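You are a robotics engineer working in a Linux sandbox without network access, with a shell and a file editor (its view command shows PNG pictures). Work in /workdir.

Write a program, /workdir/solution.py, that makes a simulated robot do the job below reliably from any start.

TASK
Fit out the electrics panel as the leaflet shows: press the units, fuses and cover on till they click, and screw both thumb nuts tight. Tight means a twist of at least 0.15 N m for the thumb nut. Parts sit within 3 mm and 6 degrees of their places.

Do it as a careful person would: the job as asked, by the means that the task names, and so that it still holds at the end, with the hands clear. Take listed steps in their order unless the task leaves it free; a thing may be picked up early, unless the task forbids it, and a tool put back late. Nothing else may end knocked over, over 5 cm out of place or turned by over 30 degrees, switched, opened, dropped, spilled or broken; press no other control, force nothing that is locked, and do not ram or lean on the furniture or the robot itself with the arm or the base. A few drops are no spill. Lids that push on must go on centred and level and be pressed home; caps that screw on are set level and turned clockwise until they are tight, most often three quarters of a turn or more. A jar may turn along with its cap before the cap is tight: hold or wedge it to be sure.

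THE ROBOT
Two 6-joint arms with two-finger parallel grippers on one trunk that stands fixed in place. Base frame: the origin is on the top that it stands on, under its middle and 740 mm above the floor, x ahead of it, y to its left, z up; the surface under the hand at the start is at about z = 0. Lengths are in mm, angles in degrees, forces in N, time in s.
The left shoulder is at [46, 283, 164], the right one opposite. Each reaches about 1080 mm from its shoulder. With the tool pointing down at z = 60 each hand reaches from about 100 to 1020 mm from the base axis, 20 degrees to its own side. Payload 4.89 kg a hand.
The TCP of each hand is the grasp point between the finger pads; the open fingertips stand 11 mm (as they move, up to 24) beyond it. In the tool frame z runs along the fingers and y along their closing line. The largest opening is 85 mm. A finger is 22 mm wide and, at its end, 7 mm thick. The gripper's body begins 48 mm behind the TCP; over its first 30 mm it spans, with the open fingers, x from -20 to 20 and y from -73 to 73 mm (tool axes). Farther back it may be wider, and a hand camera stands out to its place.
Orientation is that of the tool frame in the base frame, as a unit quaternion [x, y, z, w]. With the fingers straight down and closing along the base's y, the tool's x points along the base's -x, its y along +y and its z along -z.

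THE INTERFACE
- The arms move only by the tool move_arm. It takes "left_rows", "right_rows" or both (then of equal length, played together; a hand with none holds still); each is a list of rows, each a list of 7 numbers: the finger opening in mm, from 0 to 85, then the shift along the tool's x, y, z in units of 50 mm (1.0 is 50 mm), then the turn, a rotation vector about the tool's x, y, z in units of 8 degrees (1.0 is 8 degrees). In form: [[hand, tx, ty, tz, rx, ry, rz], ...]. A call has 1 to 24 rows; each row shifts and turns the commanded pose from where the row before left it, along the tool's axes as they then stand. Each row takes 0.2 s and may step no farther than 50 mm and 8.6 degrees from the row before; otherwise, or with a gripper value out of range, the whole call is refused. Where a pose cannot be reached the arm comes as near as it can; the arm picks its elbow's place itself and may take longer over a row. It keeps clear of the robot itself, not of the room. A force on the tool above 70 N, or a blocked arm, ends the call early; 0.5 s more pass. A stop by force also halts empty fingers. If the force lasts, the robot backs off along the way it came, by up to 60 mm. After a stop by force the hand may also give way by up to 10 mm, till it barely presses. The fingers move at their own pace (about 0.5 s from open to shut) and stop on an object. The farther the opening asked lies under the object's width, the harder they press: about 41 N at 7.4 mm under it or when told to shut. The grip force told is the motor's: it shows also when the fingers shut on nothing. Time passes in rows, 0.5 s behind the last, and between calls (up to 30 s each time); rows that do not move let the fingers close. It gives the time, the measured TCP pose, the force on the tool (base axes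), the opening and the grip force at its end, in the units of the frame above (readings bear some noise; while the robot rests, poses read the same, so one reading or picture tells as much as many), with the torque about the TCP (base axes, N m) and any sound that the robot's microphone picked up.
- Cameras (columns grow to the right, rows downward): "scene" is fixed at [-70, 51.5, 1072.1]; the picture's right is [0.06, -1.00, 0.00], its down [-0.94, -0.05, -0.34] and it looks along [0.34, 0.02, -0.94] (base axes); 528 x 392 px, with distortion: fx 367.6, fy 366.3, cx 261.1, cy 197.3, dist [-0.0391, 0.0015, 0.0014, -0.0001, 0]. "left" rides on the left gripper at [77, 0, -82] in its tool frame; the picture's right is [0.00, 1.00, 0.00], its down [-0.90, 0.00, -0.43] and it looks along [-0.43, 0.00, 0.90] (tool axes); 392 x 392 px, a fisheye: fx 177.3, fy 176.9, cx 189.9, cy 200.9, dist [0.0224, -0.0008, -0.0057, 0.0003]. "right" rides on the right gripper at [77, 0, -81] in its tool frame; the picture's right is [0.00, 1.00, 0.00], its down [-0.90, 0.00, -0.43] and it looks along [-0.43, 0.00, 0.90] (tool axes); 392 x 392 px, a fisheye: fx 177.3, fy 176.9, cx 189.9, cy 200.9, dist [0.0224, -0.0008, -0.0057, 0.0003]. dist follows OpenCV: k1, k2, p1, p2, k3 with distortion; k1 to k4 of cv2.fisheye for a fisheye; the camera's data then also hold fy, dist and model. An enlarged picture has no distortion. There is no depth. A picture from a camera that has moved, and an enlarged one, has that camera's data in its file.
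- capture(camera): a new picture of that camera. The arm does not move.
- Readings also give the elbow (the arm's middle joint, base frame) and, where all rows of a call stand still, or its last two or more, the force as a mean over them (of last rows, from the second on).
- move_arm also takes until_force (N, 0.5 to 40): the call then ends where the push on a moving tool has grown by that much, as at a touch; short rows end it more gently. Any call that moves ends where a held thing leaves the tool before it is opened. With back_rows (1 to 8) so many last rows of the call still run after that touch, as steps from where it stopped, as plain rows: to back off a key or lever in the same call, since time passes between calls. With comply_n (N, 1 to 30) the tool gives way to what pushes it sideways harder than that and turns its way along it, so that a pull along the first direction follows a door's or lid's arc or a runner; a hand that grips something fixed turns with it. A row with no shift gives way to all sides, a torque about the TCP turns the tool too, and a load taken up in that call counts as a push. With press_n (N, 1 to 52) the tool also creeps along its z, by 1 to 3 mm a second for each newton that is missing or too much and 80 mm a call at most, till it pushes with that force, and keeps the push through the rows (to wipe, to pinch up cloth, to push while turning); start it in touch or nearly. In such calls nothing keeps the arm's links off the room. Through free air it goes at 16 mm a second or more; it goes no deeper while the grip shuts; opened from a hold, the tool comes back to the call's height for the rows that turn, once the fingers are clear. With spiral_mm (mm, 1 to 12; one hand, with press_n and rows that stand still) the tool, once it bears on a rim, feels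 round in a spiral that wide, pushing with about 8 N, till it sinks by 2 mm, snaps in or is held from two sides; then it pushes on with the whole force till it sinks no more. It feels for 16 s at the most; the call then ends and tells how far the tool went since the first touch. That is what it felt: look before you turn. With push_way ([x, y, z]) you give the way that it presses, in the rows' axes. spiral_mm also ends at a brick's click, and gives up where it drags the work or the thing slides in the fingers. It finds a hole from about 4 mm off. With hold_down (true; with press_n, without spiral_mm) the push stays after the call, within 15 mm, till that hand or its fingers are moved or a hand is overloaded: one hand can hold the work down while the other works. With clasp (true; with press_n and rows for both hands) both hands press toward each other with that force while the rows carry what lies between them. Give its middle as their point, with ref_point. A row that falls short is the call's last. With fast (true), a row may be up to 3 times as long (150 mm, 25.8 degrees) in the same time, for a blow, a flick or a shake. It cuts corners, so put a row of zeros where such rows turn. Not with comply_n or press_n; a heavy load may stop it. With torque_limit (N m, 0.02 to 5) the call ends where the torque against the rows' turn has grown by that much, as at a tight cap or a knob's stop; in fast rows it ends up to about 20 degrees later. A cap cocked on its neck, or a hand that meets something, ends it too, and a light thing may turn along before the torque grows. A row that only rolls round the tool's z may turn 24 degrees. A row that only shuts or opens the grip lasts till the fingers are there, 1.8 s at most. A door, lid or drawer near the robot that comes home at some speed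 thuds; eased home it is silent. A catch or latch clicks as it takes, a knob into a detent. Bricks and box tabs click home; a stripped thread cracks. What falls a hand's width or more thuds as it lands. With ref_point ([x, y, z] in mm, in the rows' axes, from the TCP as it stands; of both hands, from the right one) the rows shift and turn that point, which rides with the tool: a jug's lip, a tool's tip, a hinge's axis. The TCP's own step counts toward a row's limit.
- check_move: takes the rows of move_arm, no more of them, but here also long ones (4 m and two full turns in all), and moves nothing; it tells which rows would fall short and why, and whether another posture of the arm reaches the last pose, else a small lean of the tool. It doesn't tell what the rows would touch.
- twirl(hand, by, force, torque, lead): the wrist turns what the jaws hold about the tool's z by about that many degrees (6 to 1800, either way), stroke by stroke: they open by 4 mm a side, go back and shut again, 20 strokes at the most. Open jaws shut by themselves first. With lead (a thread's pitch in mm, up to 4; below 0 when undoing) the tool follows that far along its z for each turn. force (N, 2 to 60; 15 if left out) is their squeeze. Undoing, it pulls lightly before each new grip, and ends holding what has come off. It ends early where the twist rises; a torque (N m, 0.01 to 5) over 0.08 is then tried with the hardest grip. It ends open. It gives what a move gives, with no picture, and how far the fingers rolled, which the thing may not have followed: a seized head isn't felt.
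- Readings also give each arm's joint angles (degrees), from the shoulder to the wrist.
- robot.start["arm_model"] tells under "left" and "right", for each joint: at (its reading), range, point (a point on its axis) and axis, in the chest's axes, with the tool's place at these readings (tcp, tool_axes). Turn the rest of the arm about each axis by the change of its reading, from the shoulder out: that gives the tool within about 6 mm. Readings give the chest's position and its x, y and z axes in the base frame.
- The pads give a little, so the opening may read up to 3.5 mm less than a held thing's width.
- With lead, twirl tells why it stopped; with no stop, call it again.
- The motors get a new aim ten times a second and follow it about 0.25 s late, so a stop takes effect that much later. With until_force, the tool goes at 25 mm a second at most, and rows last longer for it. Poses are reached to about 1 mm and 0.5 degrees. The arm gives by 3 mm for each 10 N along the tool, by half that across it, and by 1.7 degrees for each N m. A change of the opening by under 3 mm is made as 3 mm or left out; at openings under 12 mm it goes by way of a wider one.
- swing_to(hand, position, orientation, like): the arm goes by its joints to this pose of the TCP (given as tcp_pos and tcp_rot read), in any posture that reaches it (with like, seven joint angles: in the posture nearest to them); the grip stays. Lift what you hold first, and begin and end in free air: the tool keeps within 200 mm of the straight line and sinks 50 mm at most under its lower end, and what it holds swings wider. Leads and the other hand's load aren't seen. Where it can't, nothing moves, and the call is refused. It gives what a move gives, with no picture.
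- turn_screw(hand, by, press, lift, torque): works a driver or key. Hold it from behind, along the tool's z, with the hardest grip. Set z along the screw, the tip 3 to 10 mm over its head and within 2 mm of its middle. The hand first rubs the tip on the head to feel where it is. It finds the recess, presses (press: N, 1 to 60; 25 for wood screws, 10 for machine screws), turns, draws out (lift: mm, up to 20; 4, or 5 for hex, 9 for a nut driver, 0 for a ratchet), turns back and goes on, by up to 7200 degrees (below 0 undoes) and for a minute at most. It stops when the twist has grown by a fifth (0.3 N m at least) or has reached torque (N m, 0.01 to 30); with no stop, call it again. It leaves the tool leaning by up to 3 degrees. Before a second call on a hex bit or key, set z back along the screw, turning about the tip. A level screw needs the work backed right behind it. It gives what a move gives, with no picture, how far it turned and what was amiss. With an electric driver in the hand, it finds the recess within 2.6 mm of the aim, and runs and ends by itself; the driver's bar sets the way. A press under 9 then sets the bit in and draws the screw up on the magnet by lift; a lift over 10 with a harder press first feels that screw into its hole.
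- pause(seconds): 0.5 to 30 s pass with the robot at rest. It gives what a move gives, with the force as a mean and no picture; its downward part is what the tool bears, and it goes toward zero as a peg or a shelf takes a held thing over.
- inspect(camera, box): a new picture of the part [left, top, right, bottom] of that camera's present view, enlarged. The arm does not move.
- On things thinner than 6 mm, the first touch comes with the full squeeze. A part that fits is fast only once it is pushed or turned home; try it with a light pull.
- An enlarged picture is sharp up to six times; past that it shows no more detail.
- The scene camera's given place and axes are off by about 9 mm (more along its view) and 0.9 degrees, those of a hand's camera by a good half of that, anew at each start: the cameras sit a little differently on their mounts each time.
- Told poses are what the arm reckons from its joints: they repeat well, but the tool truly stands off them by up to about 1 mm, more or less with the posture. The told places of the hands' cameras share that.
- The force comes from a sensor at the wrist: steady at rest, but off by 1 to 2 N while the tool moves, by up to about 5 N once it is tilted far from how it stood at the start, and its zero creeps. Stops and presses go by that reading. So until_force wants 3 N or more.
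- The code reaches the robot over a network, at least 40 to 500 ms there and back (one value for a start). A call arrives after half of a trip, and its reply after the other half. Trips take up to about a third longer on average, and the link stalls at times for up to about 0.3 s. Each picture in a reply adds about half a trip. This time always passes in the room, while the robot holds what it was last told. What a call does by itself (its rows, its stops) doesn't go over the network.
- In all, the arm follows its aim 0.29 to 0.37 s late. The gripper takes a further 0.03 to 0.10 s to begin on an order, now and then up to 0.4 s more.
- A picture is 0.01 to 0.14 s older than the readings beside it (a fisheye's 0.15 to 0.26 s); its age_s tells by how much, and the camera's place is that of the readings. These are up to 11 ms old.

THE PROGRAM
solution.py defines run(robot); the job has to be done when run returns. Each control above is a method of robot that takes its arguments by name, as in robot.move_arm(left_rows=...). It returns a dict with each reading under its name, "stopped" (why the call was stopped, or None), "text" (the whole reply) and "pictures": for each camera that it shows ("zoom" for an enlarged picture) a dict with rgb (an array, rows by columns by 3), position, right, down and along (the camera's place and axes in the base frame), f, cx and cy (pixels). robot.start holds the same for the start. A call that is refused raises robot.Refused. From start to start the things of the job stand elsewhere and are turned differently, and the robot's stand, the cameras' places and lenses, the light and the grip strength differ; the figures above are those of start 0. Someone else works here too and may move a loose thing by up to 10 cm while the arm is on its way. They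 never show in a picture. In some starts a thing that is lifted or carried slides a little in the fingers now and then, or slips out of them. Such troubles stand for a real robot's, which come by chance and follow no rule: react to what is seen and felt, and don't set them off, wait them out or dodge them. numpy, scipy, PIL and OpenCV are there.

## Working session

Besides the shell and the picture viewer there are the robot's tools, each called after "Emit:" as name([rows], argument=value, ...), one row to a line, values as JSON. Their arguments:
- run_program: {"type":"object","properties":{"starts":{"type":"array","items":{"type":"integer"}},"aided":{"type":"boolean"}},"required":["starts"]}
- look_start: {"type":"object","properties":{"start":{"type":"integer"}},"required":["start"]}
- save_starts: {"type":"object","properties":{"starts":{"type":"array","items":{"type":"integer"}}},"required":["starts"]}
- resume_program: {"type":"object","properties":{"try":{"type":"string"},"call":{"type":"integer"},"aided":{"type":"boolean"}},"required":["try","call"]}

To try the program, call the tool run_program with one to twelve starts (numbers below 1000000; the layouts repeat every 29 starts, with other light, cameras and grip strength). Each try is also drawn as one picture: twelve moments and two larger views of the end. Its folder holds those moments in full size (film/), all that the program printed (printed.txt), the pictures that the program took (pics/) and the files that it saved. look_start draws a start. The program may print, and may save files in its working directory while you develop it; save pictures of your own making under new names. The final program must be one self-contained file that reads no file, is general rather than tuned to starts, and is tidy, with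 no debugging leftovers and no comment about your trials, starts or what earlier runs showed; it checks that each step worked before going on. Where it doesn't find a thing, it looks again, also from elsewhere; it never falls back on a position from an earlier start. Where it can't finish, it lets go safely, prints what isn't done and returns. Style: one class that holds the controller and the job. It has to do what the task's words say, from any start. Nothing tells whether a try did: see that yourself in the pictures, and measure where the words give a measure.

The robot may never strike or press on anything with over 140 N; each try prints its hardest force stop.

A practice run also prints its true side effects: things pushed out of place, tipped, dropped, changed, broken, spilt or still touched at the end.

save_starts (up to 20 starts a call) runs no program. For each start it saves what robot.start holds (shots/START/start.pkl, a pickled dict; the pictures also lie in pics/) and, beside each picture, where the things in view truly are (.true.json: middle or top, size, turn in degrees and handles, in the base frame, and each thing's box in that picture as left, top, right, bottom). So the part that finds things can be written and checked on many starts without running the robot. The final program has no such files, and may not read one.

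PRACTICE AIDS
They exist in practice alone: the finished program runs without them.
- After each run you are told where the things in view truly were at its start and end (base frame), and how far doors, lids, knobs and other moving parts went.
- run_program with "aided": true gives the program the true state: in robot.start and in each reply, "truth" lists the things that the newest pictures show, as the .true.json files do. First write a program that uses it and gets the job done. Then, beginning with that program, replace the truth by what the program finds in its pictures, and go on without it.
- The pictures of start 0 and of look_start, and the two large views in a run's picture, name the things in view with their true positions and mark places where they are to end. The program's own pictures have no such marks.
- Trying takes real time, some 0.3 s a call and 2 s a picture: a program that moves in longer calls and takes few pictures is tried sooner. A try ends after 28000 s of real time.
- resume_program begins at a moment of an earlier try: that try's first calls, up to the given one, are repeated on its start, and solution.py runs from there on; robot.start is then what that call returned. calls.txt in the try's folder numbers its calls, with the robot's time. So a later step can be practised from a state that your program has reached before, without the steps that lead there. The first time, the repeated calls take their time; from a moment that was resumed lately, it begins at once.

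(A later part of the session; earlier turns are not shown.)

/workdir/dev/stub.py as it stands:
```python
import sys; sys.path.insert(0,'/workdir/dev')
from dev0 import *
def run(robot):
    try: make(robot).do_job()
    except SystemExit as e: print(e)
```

View /tmp/a.png

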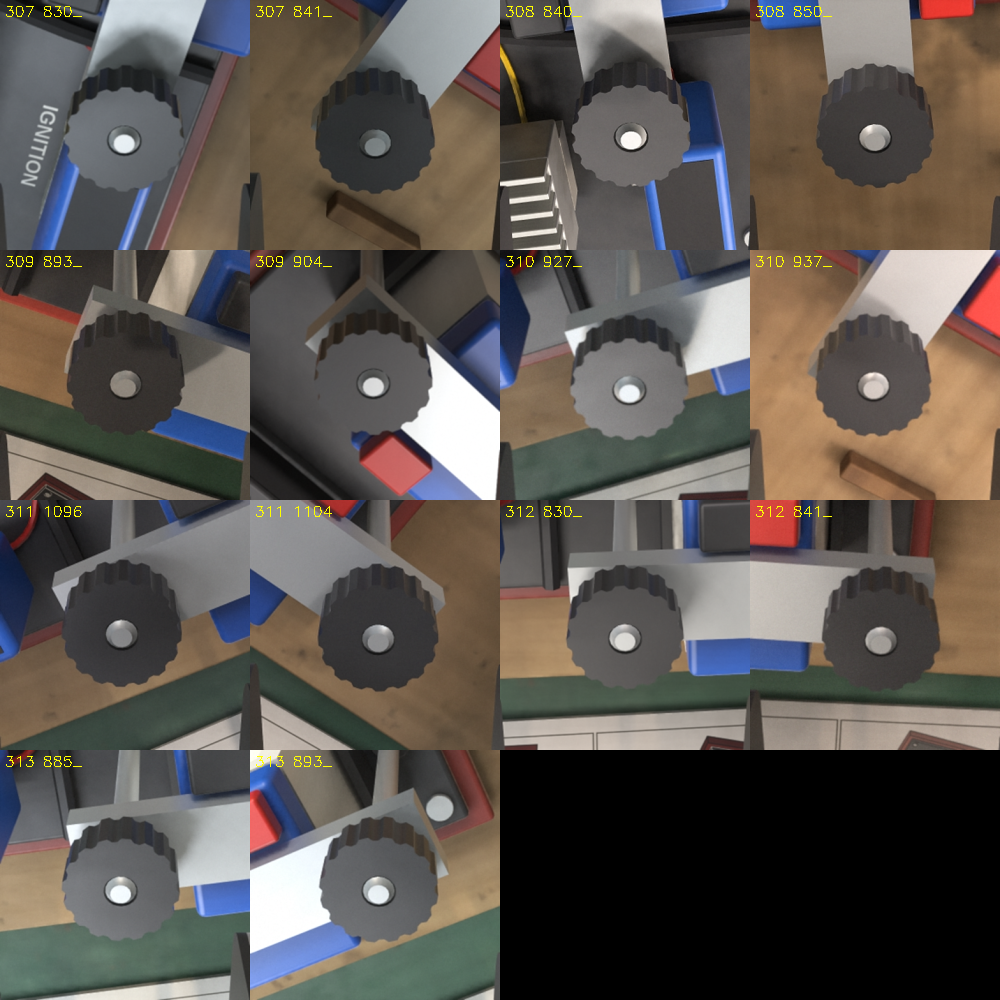

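```bash
cd /workdir; cp solution.py dev/safe4.py; cp -r dev/src dev/src_bak4; cp dev/stub.py solution.py; cat dev/lg.sh dev/tr.sh; grep -n "def call" -A22 dev/dev0.py | head -60
```

```text
cat /workdir/runs/$1*/log.txt | grep -v "${2:-miss\|saved}" | grep -v '^ *[~^]*$\|^  File\|^    \|Traceback' | sed 's/the force on the tool changed by as much as was asked/TOUCH/; s/the \(left\|right\) tool went since the first touch/went/; s/it sank and bears again, or is held from two sides/SANK/; s/  */ /g; s/\[ /[/g' | cut -c1-${3:-190}
# usage: sh tr.sh RUN [from-pattern] [lines before]
sh /workdir/dev/lg.sh $1 "miss\|saved\|pulled\|panel\|STOP.*sank" 400 | sed -n "/${2:-.}/,\$p" | grep -B${3:-2} "TROUBLE\|STOP\|GUARD" | sed "s/; the commanded pose is now the measured one//; s/RuntimeError//; s/ M \[[^]]*\]//; s/stopped in row . //" | grep -v '^--' | cut -c1-170
41:    def call(s,control,**a):
42-        hand=next((h for h in HANDS if h+'_rows' in a),None); part=hand and s.held[hand]
43-        ks=[]
44-        if s.drop_rate and part and len(a)==1 and len(a[hand+'_rows'])>3 and not getattr(part,'dropped',0) and s.is_held(part):
45-            T=s.aim[hand]
46-            for k,r in enumerate(a[hand+'_rows'][:-2]):
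47-                T=T@pose(np.array(r[1:4])*50,turn(np.array(r[4:])*8))
48-                if not s.panel_only or s.on_panel(T[:3,3],0): ks.append(k)
49-            if ks and s.panel_only: part.dropped=1
50-        if ks and s.dice.random()<s.drop_rate:
51-            rows=a[hand+'_rows']; k=ks[s.dice.integers(len(ks))]; part.dropped=1
52-            rows=rows[:k+1]+[[min(85,rows[0][0]+25)]+r[1:] for r in rows[k+1:k+3]]+[[min(85,rows[0][0]+25)]+[0]*6]*2+[[rows[0][0]]+[0]*6]
53-            r=PanelFitter.call(s,control,**{hand+'_rows':rows[-24:] if len(rows)<25 else rows[:19]+rows[-5:]}); r['stopped']='DROP injected'
54-            s.say('STOP DROP',part.name,s.tool(hand)[:3,3].round()); return r
55-        r=PanelFitter.call(s,control,**a)
56-        if r['stopped'] and 'as was asked' not in r['stopped'] and 'it sank' not in r['stopped'] and control!='twirl' or 'leant' in r['text'] or r.get('heard') and 'snap' not in r['heard']: s.say('STOP',r['stopped'],re.findall('.*leant.*',r['text']),r.get('heard'),[f.name for f in traceback.extract_stack()[-6:-2]])
57-        return r
58-    def in_reach(s,hand,T):
59-        step = inverse(s.aim[hand]) @ T
60-        t=s.robot.check_move(**{hand + "_rows": [np.r_[s.jaws[hand], step[:3, 3] / 50, turn_of(step) / 8].tolist()]})["text"]
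61-        if "fall short" in t: s.say('GUARD',t[:260].replace('\n',' '),T[:3,3],T[:3,2],T[:3,0])
62-        return "fall short" not in t
63-    def note_spot(s,part,q):
--
104:    def calls(s): return sorted(int(f.split('/')[-1][:-9]) for f in glob.glob(s.dir+'/pics/*_zoom.png'))
```

Emit:
run_program(starts=[310,314,315,316,317,318,319])

```text
start 310: the program ran to its end; ended at 1944 s after 888 calls; force stops 0; side effects: none; picture: runs/074_start310/film.png
truly, at the start (base frame, mm): bike battery middle [423.0, 237.0, 58.0], turned 56.0 degrees; battery clamp bar middle [348.0, 217.0, 26.0], turned -90.0 degrees; thumb nut middle [253.0, 138.0, 19.0], turned -43.0 degrees; thumb nut middle [219.0, -27.0, 19.0], turned -100.0 degrees; red blade fuse middle [128.0, 263.0, 3.0], turned 133.0 degrees; blue blade fuse middle [178.0, -45.0, 3.0], turned -71.0 degrees; yellow blade fuse middle [157.0, 298.0, 3.0], turned 95.0 degrees; green blade fuse middle [212.0, 97.0, 15.0], turned 162.0 degrees; fuse cover middle [124.0, -209.0, 13.0], turned 35.0 degrees; ignition unit middle [468.0, -316.0, 24.0], turned 75.0 degrees; finned regulator middle [394.0, -327.0, 25.0], turned -73.0 degrees; starter relay middle [388.0, -256.0, 26.0], turned 31.0 degrees; flasher can middle [342.0, -475.0, 15.0], turned -54.0 degrees; electrics leaflet middle [628.0, -74.0, 133.0], turned -89.0 degrees; electrics panel middle [363.0, -45.0, 76.0], turned -90.0 degrees; electrics board middle [343.0, -45.0, 11.0], turned -90.0 degrees
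truly, at the end (base frame, mm): bike battery middle [412.0, 10.0, 77.0], turned -90.0 degrees; battery clamp bar middle [413.0, 10.0, 121.0], turned -90.0 degrees; thumb nut middle [413.0, -61.0, 132.0], turned 144.0 degrees; thumb nut middle [413.0, 81.0, 132.0], turned 146.0 degrees; red blade fuse middle [315.0, 63.0, 49.0], turned -90.0 degrees; blue blade fuse middle [315.0, 39.0, 49.0], turned -90.0 degrees; yellow blade fuse middle [315.0, 15.0, 49.0], turned 90.0 degrees; green blade fuse middle [315.0, -9.0, 49.0], turned 90.0 degrees; fuse cover middle [315.0, 27.0, 51.0], turned 90.0 degrees; ignition unit middle [421.0, -130.0, 61.0], turned -90.0 degrees; finned regulator middle [367.0, -130.0, 57.0], turned 90.0 degrees; starter relay middle [311.0, -85.0, 54.0], turned 90.0 degrees; flasher can middle [311.0, -150.0, 57.0], turned -90.0 degrees; blue work shirt middle [323.0, 489.0, 45.0], its own corners (two of the hem, then the upper outer ends) [[306.0, 584.0, 8.0], [344.0, 482.0, 6.0], [182.0, 553.0, 16.0], [380.0, 568.0, 5.0]], the middle of its top edge [300.0, 374.0, 7.0], 12% lying open; orange washing basket middle [307.0, 481.0, 43.0], turned -84.0 degrees
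relay: it is no longer where it was
The panel is fitted out.

start 314: the program ran to its end; ended at 1043 s after 570 calls; force stops 7, the hardest at 102 N; side effects: el battery is still touched; picture: runs/074_start314/film.png
truly, at the start (base frame, mm): bike battery middle [474.0, 262.0, 58.0], turned -162.0 degrees; battery clamp bar middle [348.0, 217.0, 26.0], turned -90.0 degrees; thumb nut middle [199.0, -10.0, 19.0], turned -46.0 degrees; thumb nut middle [172.0, 320.0, 7.0], turned 31.0 degrees; red blade fuse middle [137.0, -28.0, 3.0], turned 69.0 degrees; blue blade fuse middle [173.0, 230.0, 10.0], turned 169.0 degrees; yellow blade fuse middle [176.0, -92.0, 3.0], turned 2.0 degrees; green blade fuse middle [192.0, 282.0, 15.0], turned -170.0 degrees; fuse cover middle [233.0, -310.0, 25.0], turned -90.0 degrees; ignition unit middle [359.0, -320.0, 24.0], turned -14.0 degrees; finned regulator middle [483.0, -368.0, 25.0], turned 79.0 degrees; starter relay middle [312.0, -230.0, 26.0], turned 47.0 degrees; flasher can middle [325.0, -396.0, 27.0], turned 150.0 degrees; electrics leaflet middle [630.0, -46.0, 133.0], turned -89.0 degrees; electrics panel middle [363.0, -45.0, 76.0], turned -90.0 degrees; electrics board middle [343.0, -45.0, 11.0], turned -90.0 degrees
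truly, at the end (base frame, mm): bike battery middle [487.0, 185.0, 58.0], turned 138.0 degrees; battery clamp bar middle [348.0, 217.0, 26.0], turned -90.0 degrees; thumb nut middle [199.0, -10.0, 19.0], turned -46.0 degrees; thumb nut middle [172.0, 320.0, 7.0], turned 31.0 degrees; red blade fuse middle [315.0, 63.0, 49.0], turned 90.0 degrees; blue blade fuse middle [315.0, 39.0, 49.0], turned -90.0 degrees; yellow blade fuse middle [465.0, 161.0, 15.0], turned 140.0 degrees; green blade fuse middle [192.0, 282.0, 15.0], turned -171.0 degrees; fuse cover middle [233.0, -310.0, 25.0], turned -90.0 degrees; ignition unit middle [421.0, -130.0, 61.0], turned -90.0 degrees; finned regulator middle [367.0, -130.0, 57.0], turned -90.0 degrees; starter relay middle [311.0, -85.0, 54.0], turned 0.0 degrees; flasher can middle [311.0, -150.0, 57.0], turned 90.0 degrees; electrics panel middle [363.0, -45.0, 76.0], turned -90.0 degrees; electrics board middle [343.0, -45.0, 11.0], turned -90.0 degrees; blue work shirt middle [393.0, 500.0, 48.0], its own corners (two of the hem, then the upper outer ends) [[382.0, 594.0, 8.0], [413.0, 490.0, 6.0], [260.0, 575.0, 16.0], [451.0, 571.0, 5.0]], the middle of its top edge [364.0, 387.0, 8.0], 12% lying open
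ignition unit: there is no clear way for the right hand
yellow fuse: the left hand was stopped: stopped in row 3 (left hand): the held thing left the tool; the commanded pose is now the measured one
yellow fuse: the left hand was stopped: stopped in row 21 (left hand): the force on the tool passed its limit at 70 N (the readings are from after the stop); the commanded pose is now the measured one
yellow fuse: the left hand was stopped: stopped in row 23 (left hand): the force on the tool passed its limit at 75 N (the readings are from after the stop); the commanded pose is now the measured one
yellow fuse: the left hand was stopped: stopped in row 2 (left hand): the force on the tool passed its limit at 87 N (the readings are from after the stop); the commanded pose is now the measured one
too many troubles

start 315: the program ran to its end; ended at 1907 s after 832 calls; force stops 0; side effects: none; picture: runs/074_start315/film.png
truly, at the start (base frame, mm): bike battery middle [449.0, 293.0, 58.0], turned -40.0 degrees; battery clamp bar middle [348.0, 317.0, 26.0], turned -90.0 degrees; thumb nut middle [132.0, 211.0, 7.0], turned 34.0 degrees; blue blade fuse middle [199.0, 63.0, 15.0], turned -144.0 degrees; yellow blade fuse middle [127.0, 182.0, 3.0], turned 128.0 degrees; green blade fuse middle [191.0, 256.0, 15.0], turned -154.0 degrees; fuse cover middle [233.0, -210.0, 25.0], turned -90.0 degrees; ignition unit middle [391.0, -185.0, 29.0], turned 116.0 degrees; finned regulator middle [444.0, -233.0, 34.0], turned 164.0 degrees; starter relay middle [469.0, -170.0, 26.0], turned 81.0 degrees; flasher can middle [468.0, -384.0, 15.0], turned 122.0 degrees; electrics leaflet middle [618.0, 55.0, 133.0], turned -90.0 degrees; blue work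 shirt middle [408.0, 587.0, 48.0], its own corners (two of the hem, then the upper outer ends) [[393.0, 680.0, 8.0], [428.0, 577.0, 6.0], [272.0, 657.0, 16.0], [463.0, 660.0, 5.0]], the middle of its top edge [383.0, 473.0, 8.0], 12% lying open; electrics panel middle [363.0, 55.0, 76.0], turned -90.0 degrees; orange washing basket middle [386.0, 577.0, 43.0], turned -86.0 degrees; electrics board middle [343.0, 55.0, 11.0], turned -90.0 degrees
truly, at the end (base frame, mm): bike battery middle [412.0, 109.0, 77.0], turned -90.0 degrees; battery clamp bar middle [413.0, 109.0, 121.0], turned 90.0 degrees; thumb nut middle [413.0, 38.0, 132.0], turned 92.0 degrees; thumb nut middle [413.0, 180.0, 132.0], turned -82.0 degrees; fuse cover middle [315.0, 126.0, 51.0], turned -90.0 degrees; ignition unit middle [421.0, -31.0, 61.0], turned 90.0 degrees; finned regulator middle [367.0, -31.0, 57.0], turned 90.0 degrees; starter relay middle [311.0, 14.0, 54.0], turned 90.0 degrees; flasher can middle [311.0, -51.0, 57.0], turned 90.0 degrees; blue work shirt middle [408.0, 587.0, 48.0], its own corners (two of the hem, then the upper outer ends) [[393.0, 680.0, 8.0], [428.0, 577.0, 6.0], [272.0, 657.0, 16.0], [463.0, 660.0, 5.0]], the middle of its top edge [383.0, 473.0, 8.0], 12% lying open; orange washing basket middle [386.0, 577.0, 43.0], turned -86.0 degrees
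red fuse: it was not made out from close by
The panel is fitted out.

start 316: the program ran to its end; ended at 1806 s after 872 calls; force stops 0; side effects: none; picture: runs/074_start316/film.png
truly, at the start (base frame, mm): bike battery middle [518.0, 300.0, 55.0], turned -40.0 degrees; battery clamp bar middle [348.0, 267.0, 26.0], turned -90.0 degrees; thumb nut middle [168.0, 101.0, 7.0], turned 112.0 degrees; thumb nut middle [143.0, 288.0, 7.0], turned -158.0 degrees; red blade fuse middle [160.0, 3.0, 3.0], turned -57.0 degrees; blue blade fuse middle [169.0, 204.0, 3.0], turned -88.0 degrees; yellow blade fuse middle [228.0, 28.0, 15.0], turned -64.0 degrees; green blade fuse middle [175.0, -14.0, 3.0], turned 4.0 degrees; fuse cover middle [125.0, -161.0, 13.0], turned 134.0 degrees; ignition unit middle [491.0, -281.0, 24.0], turned -150.0 degrees; finned regulator middle [409.0, -323.0, 34.0], turned 16.0 degrees; starter relay middle [374.0, -249.0, 26.0], turned 54.0 degrees; flasher can middle [527.0, -324.0, 15.0], turned 9.0 degrees; electrics leaflet middle [621.0, -19.0, 133.0], turned -92.0 degrees; electrics panel middle [363.0, 5.0, 76.0], turned -90.0 degrees; electrics board middle [343.0, 5.0, 11.0], turned -90.0 degrees
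truly, at the end (base frame, mm): bike battery middle [413.0, 61.0, 77.0], turned -91.0 degrees; battery clamp bar middle [413.0, 61.0, 121.0], turned -90.0 degrees; thumb nut middle [413.0, 131.0, 132.0], turned 93.0 degrees; thumb nut middle [413.0, -11.0, 132.0], turned 3.0 degrees; yellow blade fuse middle [315.0, 65.0, 49.0], turned 90.0 degrees; fuse cover middle [315.0, 77.0, 51.0], turned -90.0 degrees; ignition unit middle [421.0, -80.0, 61.0], turned -90.0 degrees; finned regulator middle [367.0, -80.0, 57.0], turned 90.0 degrees; starter relay middle [311.0, -35.0, 54.0], turned 90.0 degrees; flasher can middle [311.0, -100.0, 57.0], turned 90.0 degrees; blue work shirt middle [360.0, 548.0, 48.0], its own corners (two of the hem, then the upper outer ends) [[347.0, 641.0, 8.0], [380.0, 538.0, 6.0], [226.0, 620.0, 16.0], [416.0, 620.0, 5.0]], the middle of its top edge [333.0, 435.0, 8.0], 12% lying open; orange washing basket middle [338.0, 538.0, 43.0], turned -87.0 degrees
blue fuse: it was not made out from close by
The panel is fitted out.

start 317: the program ran to its end; ended at 2159 s after 857 calls; force stops 0; side effects: none; picture: runs/074_start317/film.png
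truly, at the start (base frame, mm): bike battery middle [490.0, 267.0, 58.0], turned 48.0 degrees; battery clamp bar middle [348.0, 217.0, 26.0], turned -90.0 degrees; thumb nut middle [192.0, 80.0, 19.0], turned -116.0 degrees; thumb nut middle [137.0, 269.0, 7.0], turned -167.0 degrees; red blade fuse middle [178.0, -1.0, 3.0], turned 65.0 degrees; blue blade fuse middle [109.0, -15.0, 3.0], turned 164.0 degrees; yellow blade fuse middle [176.0, 118.0, 3.0], turned -91.0 degrees; green blade fuse middle [225.0, 316.0, 15.0], turned 94.0 degrees; fuse cover middle [154.0, -206.0, 19.0], turned -115.0 degrees; ignition unit middle [513.0, -316.0, 20.0], turned 90.0 degrees; finned regulator middle [438.0, -365.0, 35.0], turned -90.0 degrees; starter relay middle [343.0, -229.0, 26.0], turned -26.0 degrees; flasher can middle [337.0, -546.0, 15.0], turned -108.0 degrees; electrics leaflet middle [624.0, -49.0, 133.0], turned -91.0 degrees; blue work shirt middle [491.0, 477.0, 48.0], its own corners (two of the hem, then the upper outer ends) [[489.0, 572.0, 8.0], [509.0, 465.0, 6.0], [366.0, 566.0, 16.0], [555.0, 542.0, 5.0]], the middle of its top edge [450.0, 369.0, 8.0], 12% lying open; electrics panel middle [363.0, -45.0, 76.0], turned -90.0 degrees
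truly, at the end (base frame, mm): bike battery middle [413.0, 10.0, 77.0], turned -90.0 degrees; battery clamp bar middle [413.0, 10.0, 121.0], turned 90.0 degrees; thumb nut middle [413.0, 81.0, 132.0], turned 18.0 degrees; thumb nut middle [413.0, -61.0, 132.0], turned 11.0 degrees; fuse cover middle [315.0, 27.0, 51.0], turned -90.0 degrees; ignition unit middle [421.0, -130.0, 61.0], turned 90.0 degrees; finned regulator middle [367.0, -130.0, 57.0], turned -90.0 degrees; starter relay middle [311.0, -85.0, 54.0], turned 0.0 degrees; flasher can middle [311.0, -150.0, 57.0], turned 90.0 degrees; blue work shirt middle [491.0, 477.0, 48.0], its own corners (two of the hem, then the upper outer ends) [[489.0, 572.0, 8.0], [509.0, 465.0, 6.0], [366.0, 566.0, 16.0], [555.0, 542.0, 5.0]], the middle of its top edge [450.0, 369.0, 8.0], 12% lying open; orange washing basket middle [468.0, 471.0, 43.0], turned -94.0 degrees
The panel is fitted out.

start 318: the program ran to its end; ended at 2067 s after 925 calls; force stops 0; side effects: none; picture: runs/074_start318/film.png
truly, at the start (base frame, mm): bike battery middle [456.0, 343.0, 58.0], turned 105.0 degrees; battery clamp bar middle [348.0, 317.0, 26.0], turned -90.0 degrees; thumb nut middle [276.0, 243.0, 19.0], turned 93.0 degrees; thumb nut middle [172.0, 258.0, 7.0], turned -164.0 degrees; red blade fuse middle [246.0, 40.0, 15.0], turned 66.0 degrees; blue blade fuse middle [225.0, 185.0, 15.0], turned -123.0 degrees; yellow blade fuse middle [248.0, 405.0, 15.0], turned -45.0 degrees; fuse cover middle [191.0, -102.0, 25.0], turned 31.0 degrees; ignition unit middle [498.0, -188.0, 24.0], turned 178.0 degrees; finned regulator middle [405.0, -293.0, 25.0], turned -20.0 degrees; starter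 relay middle [379.0, -177.0, 26.0], turned -82.0 degrees; flasher can middle [623.0, -226.0, 15.0], turned 7.0 degrees; electrics leaflet middle [615.0, 65.0, 133.0], turned -90.0 degrees; electrics panel middle [363.0, 55.0, 76.0], turned -90.0 degrees; electrics board middle [343.0, 55.0, 11.0], turned -90.0 degrees
truly, at the end (base frame, mm): bike battery middle [414.0, 110.0, 77.0], turned -90.0 degrees; battery clamp bar middle [413.0, 110.0, 121.0], turned -90.0 degrees; thumb nut middle [413.0, 39.0, 132.0], turned 26.0 degrees; thumb nut middle [413.0, 181.0, 132.0], turned 123.0 degrees; red blade fuse middle [315.0, 163.0, 49.0], turned 90.0 degrees; blue blade fuse middle [316.0, 139.0, 49.0], turned -90.0 degrees; yellow blade fuse middle [315.0, 115.0, 49.0], turned 90.0 degrees; fuse cover middle [315.0, 127.0, 51.0], turned 90.0 degrees; ignition unit middle [421.0, -30.0, 61.0], turned -90.0 degrees; finned regulator middle [367.0, -30.0, 57.0], turned -90.0 degrees; starter relay middle [311.0, 15.0, 54.0], turned 180.0 degrees; flasher can middle [311.0, -50.0, 57.0], turned -90.0 degrees; blue work shirt middle [333.0, 579.0, 44.0], its own corners (two of the hem, then the upper outer ends) [[342.0, 678.0, 7.0], [349.0, 567.0, 6.0], [213.0, 673.0, 22.0], [414.0, 639.0, 5.0]], the middle of its top edge [285.0, 470.0, 8.0], 13% lying open; orange washing basket middle [326.0, 570.0, 43.0], turned -103.0 degrees
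ignition unit: the left hand was stopped: stopped in row 14 (left hand): the held thing left the tool; the commanded pose is now the measured one
red fuse: it is no longer where it was
red fuse: it was not made out from close by
The panel is fitted out.

start 319: the program ran to its end; ended at 2101 s after 933 calls; force stops 0; side effects: none; picture: runs/074_start319/film.png
truly, at the start (base frame, mm): bike battery middle [459.0, 393.0, 58.0], turned -16.0 degrees; battery clamp bar middle [348.0, 317.0, 26.0], turned -90.0 degrees; thumb nut middle [171.0, 259.0, 7.0], turned 170.0 degrees; thumb nut middle [139.0, 91.0, 7.0], turned 59.0 degrees; red blade fuse middle [145.0, 300.0, 3.0], turned 61.0 degrees; blue blade fuse middle [194.0, 308.0, 15.0], turned 20.0 degrees; yellow blade fuse middle [110.0, 14.0, 3.0], turned 157.0 degrees; green blade fuse middle [241.0, 440.0, 3.0], turned -130.0 degrees; fuse cover middle [233.0, -210.0, 25.0], turned -90.0 degrees; ignition unit middle [448.0, -215.0, 38.0], turned 41.0 degrees; finned regulator middle [399.0, -291.0, 25.0], turned 117.0 degrees; starter relay middle [463.0, -129.0, 26.0], turned -142.0 degrees; flasher can middle [463.0, -339.0, 22.0], turned -75.0 degrees; electrics leaflet middle [617.0, 52.0, 133.0], turned -88.0 degrees; electrics panel middle [363.0, 55.0, 76.0], turned -90.0 degrees; electrics board middle [343.0, 55.0, 11.0], turned -90.0 degrees
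truly, at the end (base frame, mm): bike battery middle [413.0, 111.0, 77.0], turned -90.0 degrees; battery clamp bar middle [413.0, 110.0, 121.0], turned -90.0 degrees; thumb nut middle [413.0, 181.0, 132.0], turned 156.0 degrees; thumb nut middle [413.0, 39.0, 132.0], turned -43.0 degrees; red blade fuse middle [315.0, 163.0, 49.0], turned -90.0 degrees; blue blade fuse middle [315.0, 139.0, 49.0], turned -90.0 degrees; yellow blade fuse middle [315.0, 115.0, 49.0], turned -90.0 degrees; green blade fuse middle [315.0, 91.0, 49.0], turned 90.0 degrees; fuse cover middle [315.0, 127.0, 51.0], turned -91.0 degrees; ignition unit middle [421.0, -30.0, 61.0], turned 90.0 degrees; finned regulator middle [367.0, -30.0, 57.0], turned -90.0 degrees; starter relay middle [311.0, 15.0, 54.0], turned -91.0 degrees; flasher can middle [311.0, -50.0, 57.0], turned 90.0 degrees; blue work shirt middle [430.0, 587.0, 48.0], its own corners (two of the hem, then the upper outer ends) [[428.0, 682.0, 8.0], [449.0, 575.0, 6.0], [305.0, 675.0, 16.0], [495.0, 653.0, 5.0]], the middle of its top edge [390.0, 478.0, 8.0], 12% lying open; orange washing basket middle [407.0, 581.0, 43.0], turned -94.0 degrees
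ignition unit: the right hand was stopped: stopped in row 3 (right hand): the held thing left the tool; the commanded pose is now the measured one
flasher: the right hand was stopped: stopped in row 8 (right hand): the held thing left the tool; the commanded pose is now the measured one
tighten: the nut did not get tight
The panel is fitted out.
```

```bash
cd /workdir; cp dev/safe4.py solution.py; sh dev/lg.sh 074_start314 "miss\|saved\|pulled\|panel" 220 | sed -n '/----- yellow/,$p' | sed "s/; the commanded pose is now the measured one//" | head -90
```

```text
[462 838s] ----- yellow fuse
[471 852s] exam yellow fuse right q1.14 [176. -92. 3.] v60
[474 856s] plan right False -6.08 19 [0. 22.3 7.4] [-0.5 0. -10. ] 179
[476 858s] pre yellow fuse right b0.88 [0.1 0.3 -0. ] [0. -0. -0.] v61
[479 863s] close_on off [0.8 0.2 -2. 0.1 -0.2 0.2] F [0.8 -1.5 0.6] M [0.2, 0.09, 0.04] op 33.2 ['TOUCH']
[485 869s] held yellow fuse right b0.77 [-0.7 0.1 -0.4] [0.2 0.2 -0.4] v62
[499 896s] exam yellow fuse left q1.17 [414. 149. 15.] v63
[505 908s] exam battery left q1.00 [474. 262. 57.] v64
[505 908s] redness 0.9224367 -0.89160323
[508 912s] plan left True -0.22 46 [0. 0. 47.6] [-0. -0. -10.] 274
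[510 913s] pre battery left b0.69 [-0.2 0.1 -0. ] [-0. -0.1 0.1] v65
[513 918s] close_on off [0.3 0.1 -0.5 -0.4 -0. -0. ] F [-0.2 -1.3 1. ] M [0.19, -0.07, 0.05] op 60.0 []
[515 921s] STOP stopped in row 3 (left hand): the held thing left the tool [] None ['pick', 'take', 'slide', 'travel']
[516 923s] TROUBLE RuntimeError('the left hand was stopped: stopped in row 3 (left hand): the held thing left the tool') | advance pick pick take slide travel 
[523 932s] exam yellow fuse left q1.18 [414. 149. 15.] v66
[526 936s] plan left False -6.32 19 [0. -22.3 11.4] [-0.1 0.5 -10. ] 261
[528 938s] pre yellow fuse left b0.86 [-0. 0.3 -0. ] [0. -0. 0.1] v67
[531 943s] close_on off [0.4 0.1 -2.3 0. 0. -0.2] F [-0.3 -1. 1.7] M [0.12, -0.02, 0.06] op 33.2 ['TOUCH']
[537 949s] held yellow fuse left b0.75 [0.4 0. 1. ] [0. 1.7 -0. ] v68
[539 961s] STOP stopped in row 21 (left hand): the force on the tool passed its limit at 70 N (the readings are from after the stop) [] None ['advance', 'put_down', 'go', 'trav
[539 961s] TROUBLE RuntimeError('the left hand was stopped: stopped in row 21 (left hand): the force on the tool passed its limit at 70 N (the readings are from after the stop); the commanded pose is now the measured on 
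[540 967s] STOP stopped in row 23 (left hand): the force on the tool passed its limit at 75 N (the readings are from after the stop) [] None ['advance', 'put_down', 'go', 'trav
[540 967s] TROUBLE RuntimeError('the left hand was stopped: stopped in row 23 (left hand): the force on the tool passed its limit at 75 N (the readings are from after the stop); the commanded pose is now the measured on 
[542 974s] STOP stopped in row 2 (left hand): the force on the tool passed its limit at 87 N (the readings are from after the stop) [] None ['advance', 'put_down', 'go', 'trave
[542 974s] TROUBLE RuntimeError('the left hand was stopped: stopped in row 2 (left hand): the force on the tool passed its limit at 87 N (the readings are from after the stop) 
[555 996s] exam yellow fuse left q0.61 [445. 197. 15.] v69
[559 1009s] STOP stopped in row 1 (left hand): the held thing left the tool [] None ['advance', 'pick', 'go', 'travel']
[559 1009s] TROUBLE RuntimeError('the left hand was stopped: stopped in row 1 (left hand): the held thing left the tool') | go travel 
[560 1010s] STOP stopped in row 3 (left hand): the held thing left the tool [] None ['advance', 'pick', 'go', 'travel']
[560 1010s] TROUBLE RuntimeError('the left hand was stopped: stopped in row 3 (left hand): the held thing left the tool') | go travel 
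[562 1019s] STOP stopped in row 24 (right hand): the force on the tool passed its limit at 102 N (the readings are from after the stop) [] None ['advance', 'pick', 'go', 'trave
[562 1019s] TROUBLE RuntimeError('the right hand was stopped: stopped in row 24 (right hand): the force on the tool passed its limit at 102 N (the readings are from after the stop); the commanded pose is now the measured
[565 1026s] STOP stopped in row 1 (right hand): the force on the tool passed its limit at 89 N (the readings are from after the stop) [] None ['advance', 'pick', 'go', 'travel'
[565 1026s] TROUBLE RuntimeError('the right hand was stopped: stopped in row 1 (right hand): the force on the tool passed its limit at 89 N (the readings are from after the stop); the commanded pose is now the measured o
[567 1035s] STOP stopped in row 16 (left hand): the force on the tool passed its limit at 70 N (the readings are from after the stop) [] None ['advance', 'pick', 'go', 'travel'
[567 1035s] TROUBLE RuntimeError('the left hand was stopped: stopped in row 16 (left hand): the force on the tool passed its limit at 70 N (the readings are from after the stop); the commanded pose is now the measured on
[570 1043s] STOP stopped in row 1 (left hand): the force on the tool passed its limit at 89 N (the readings are from after the stop) [] None ['advance', 'pick', 'go', 'travel']
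[570 1043s] TROUBLE RuntimeError('the left hand was stopped: stopped in row 1 (left hand): the force on the tool passed its limit at 89 N (the readings are from after the stop)
```

View /workdir/runs/074_start314/film.png

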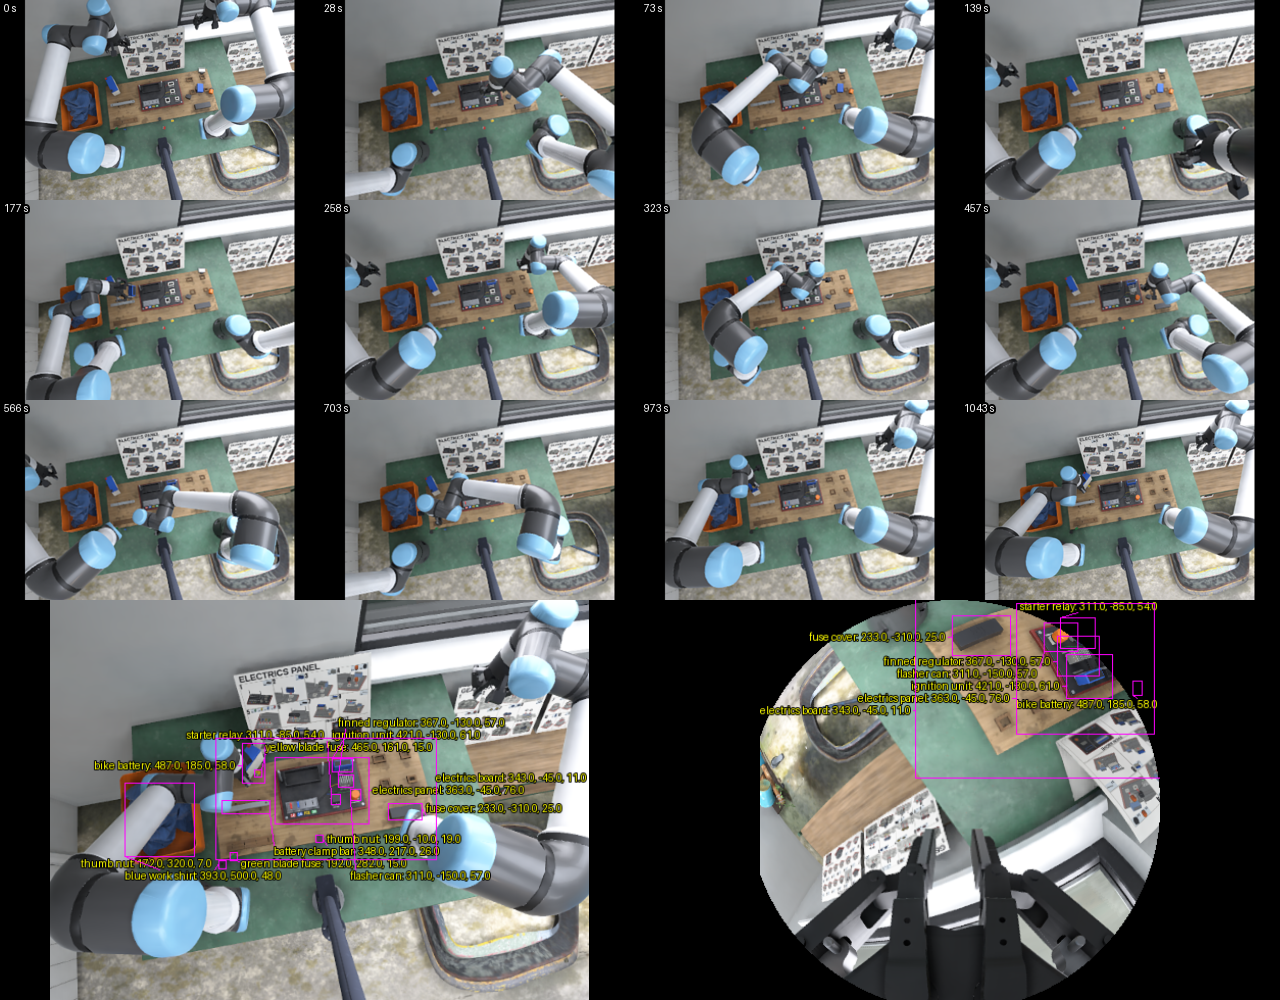

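```bash
cd /workdir; for s in 310 315 316 317 318 319; do echo "== $s"; grep -h "STOP\|TROUBLE\|GUARD" runs/074_start$s/log.txt | cut -c1-190; done; sh dev/lg.sh 074_start319 "miss\|saved\|pulled\|panel" 200 | tail -26; grep -n "UNSEEN\|TRAVEL_HEIGHT =\|^def box\|^def block\|^def prism\|TIGHT =\|RUN_DOWN =" -A1 dev/src/*.py | head -40
```

```text
== 310
[257 485s] TROUBLE RuntimeError('it is no longer where it was') | advance pick take 
== 315
[288 590s] TROUBLE RuntimeError('it was not made out from close by') | advance examine 
== 316
[414 725s] TROUBLE RuntimeError('it was not made out from close by') | advance examine 
== 317
== 318
[105 212s] STOP stopped in row 14 (left hand): the held thing left the tool; the commanded pose is now the measured one [] None ['insert', 'bring', 'go', 'travel']
[105 212s] TROUBLE RuntimeError('the left hand was stopped: stopped in row 14 (left hand): the held thing left the tool; the commanded pose is now the measured one') | advance insert bring g
[388 763s] TROUBLE RuntimeError('it is no longer where it was') | advance pick take 
[395 775s] TROUBLE RuntimeError('it was not made out from close by') | advance examine 
== 319
[85 161s] STOP stopped in row 3 (right hand): the held thing left the tool; the commanded pose is now the measured one [] None ['pick', 'take', 'slide', 'travel']
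[85 161s] TROUBLE RuntimeError('the right hand was stopped: stopped in row 3 (right hand): the held thing left the tool; the commanded pose is now the measured one') | advance pick take slid
[199 379s] STOP stopped in row 8 (right hand): the held thing left the tool; the commanded pose is now the measured one [] thud ['advance', 'hand_over', 'go', 'travel']
[199 379s] TROUBLE RuntimeError('the right hand was stopped: stopped in row 8 (right hand): the held thing left the tool; the commanded pose is now the measured one') | advance hand_over go 
[906 2001s] TROUBLE RuntimeError('the nut did not get tight') | tighten 
[877 1752s] held thumb nut left b0.55 [-0.3 -0. 0.2] [-0. 0.7 -0. ] v114
[884 1761s] felt off [0.1 -0.4 13.7 -0.1 0.2 -0.1] F [-0.5 -0.1 -0.5] M [-0.04, -0.02, -0.03] op 22.9 ['TOUCH']
[885 1767s] pressed off [0.2 -0.7 5.8 0.2 0.6 -0.2] F [-1.1 -0.9 6.9] M [0.03, 0.09, -0.04] op 22.9 ['went: [0.1, -0.2, -0.4]', 'SANK']
[886 1827s] twirl off [-0.5 -1.9 -1.4 0.2 0.9 -69.6] F [-0.1 0.2 -0.3] M [-0.05, 0.0, -0.02] op 34.8 ['fingers rolled: 970.0', 'strokes: 6']
[887 1875s] twirl off [-0.3 0.1 -1.7 1.7 -3. 130.2] F [-0.1 0.5 -0.5] M [-0.04, 0.01, -0.02] op 34.8 ['fingers rolled: 590.0', 'strokes: 5']
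[891 1879s] sits thumb nut left b0.65 [0.1 -0.3 -0.6] [-0. -0.1 0.1] v116
[895 1888s] at nut off [-0.5 -0.2 0.4 -0.1 0.3 -0.1] F [0. 0.6 -0.5] M [-0.07, 0.04, -0.01] op 36.7 []
[896 1938s] twirl off [0.5 -0.1 -3. -0.9 -0.3 -72.5] F [-0. 0.3 -0.5] M [0.01, 0.06, -0.03] op 34.8 ['fingers rolled: 646.0', 'strokes: 6', 'stopped: the twist at the wrist rose to the torque asked fo
[896 1938s] tightened off [0.5 -0.1 -2.5 -0.9 -0.3 -72.5] F [-0. 0.3 -0.5] M [0.01, 0.06, -0.03] op 34.8 ['fingers rolled: 646.0', 'strokes: 6', 'stopped: the twist at the wrist rose to the torque ask
[900 1942s] sits thumb nut left b0.71 [0.8 -0.1 0.3] [-0. -0. 0.1] v117
[903 1950s] at nut off [0.2 -0.2 0.6 -0.2 0.2 0.1] F [-0.2 0.2 -0.1] M [-0.03, 0.01, -0.01] op 37.6 []
[904 1997s] twirl off [-0.6 -1. -2.4 -0.1 -0.1 -45.6] F [-0.4 0.3 -0.6] M [-0.01, -0.03, -0.02] op 34.8 ['fingers rolled: 570.0', 'strokes: 5', 'stopped: it turns too hard, or the strokes slip, at abo
[904 1997s] tightened off [-0.6 -1. -1.9 -0.1 -0.1 -45.6] F [-0.4 0.3 -0.6] M [-0.01, -0.03, -0.02] op 34.8 ['fingers rolled: 570.0', 'strokes: 5', 'stopped: it turns too hard, or the strokes slip, at
[906 2001s] TROUBLE RuntimeError('the nut did not get tight') | tighten 
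[909 2006s] at nut off [0. -0.1 0.4 -0.1 -0.1 -0.2] F [0.2 0.3 -0.4] M [-0.04, 0.07, -0.01] op 38.1 []
[910 2019s] twirl off [0. -0.1 -0. -0.1 -0.1 -9.2] F [-0.1 0.4 -0.3] M [-0.1, 0.03, -0.02] op 34.8 ['fingers rolled: 0.0', 'strokes: 2', 'stopped: the twist at the wrist rose to the torque asked for']
[910 2019s] tightened off [0. -0.1 0.5 -0.1 -0.1 -9.2] F [-0.1 0.4 -0.3] M [-0.1, 0.03, -0.02] op 34.8 ['fingers rolled: 0.0', 'strokes: 2', 'stopped: the twist at the wrist rose to the torque asked f
[914 2023s] sits thumb nut left b0.67 [0.3 -0.4 0.9] [0. -0. -0.2] v118
[918 2035s] at nut off [0.2 -0.1 0.4 -0. -0. -0.2] F [0.3 0.7 -0.4] M [-0.1, 0.08, -0.02] op 38.1 []
[919 2063s] twirl off [0.4 0.1 -1. -0.2 0.2 -12.3] F [0.4 -0.1 -0.6] M [0.05, 0.12, -0.02] op 34.8 ['fingers rolled: 190.0', 'strokes: 4', 'stopped: the twist at the wrist rose to the torque asked for
[919 2063s] tightened off [0.4 0.1 -0.5 -0.2 0.2 -12.3] F [0.4 -0.1 -0.6] M [0.05, 0.12, -0.02] op 34.8 ['fingers rolled: 190.0', 'strokes: 4', 'stopped: the twist at the wrist rose to the torque aske
[923 2067s] sits thumb nut left b0.67 [0.2 0. 0.6] [-0. -0. 0.1] v119
[927 2078s] at nut off [1. 0.2 0.6 0.1 0.1 0.3] F [0.2 0.3 -0.6] M [-0.05, 0.08, -0.03] op 38.1 []
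[928 2091s] twirl off [0.2 0.8 -0.1 -0. 0.1 -5.3] F [0.3 0.3 -0.2] M [-0.03, 0.11, -0.02] op 34.1 ['fingers rolled: 0.0', 'strokes: 2', 'stopped: the twist at the wrist rose to the torque asked for']
[928 2091s] tightened off [0.2 0.8 0.4 -0. 0.1 -5.3] F [0.3 0.3 -0.2] M [-0.03, 0.11, -0.02] op 34.1 ['fingers rolled: 0.0', 'strokes: 2', 'stopped: the twist at the wrist rose to the torque asked for
[932 2095s] sits thumb nut left b0.64 [0.1 -0.5 1.1] [0. -0. -0.2] v120
dev/src/a_geom.py:125:def box(colour, size, z, at=(0, 0), rounding=0.0):
dev/src/a_geom.py-126-    return solid(colour, [(z[0], *size), (z[1], *size)], at, 4, rounding)
--
dev/src/c_arm.py:16:TRAVEL_HEIGHT = 135.0  # clears any loose thing, wherever it may have been moved
dev/src/c_arm.py-17-NO_BALLS = np.zeros((0, 4))
--
dev/src/c_arm.py:22:UNSEEN = [box("dark", (800, 1400), (0, 160), (600, 0)), box("dark", (500, 1000), (0, 275), (750, 0))]
dev/src/c_arm.py-23-STAND = ([drum("dark", 112, (0, 60), sides=12), drum("dark", 90, (60, 85), sides=12),
--
dev/src/d_things.py:19:RUN_DOWN = 1560.0  # takes a nut from the thread's start to just over the bar; one that bears alone would tip the bar up
dev/src/d_things.py:20:TIGHT = 0.25  # N m
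dev/src/d_things.py-21-
--
dev/src/m_move.py:16:        self.fixtures = {"room": placed(ROOM, pose((310, -150, 0))) + STAND, "unseen": UNSEEN}
dev/src/m_move.py-17-        self.cast, self.panel = {}, {}
```

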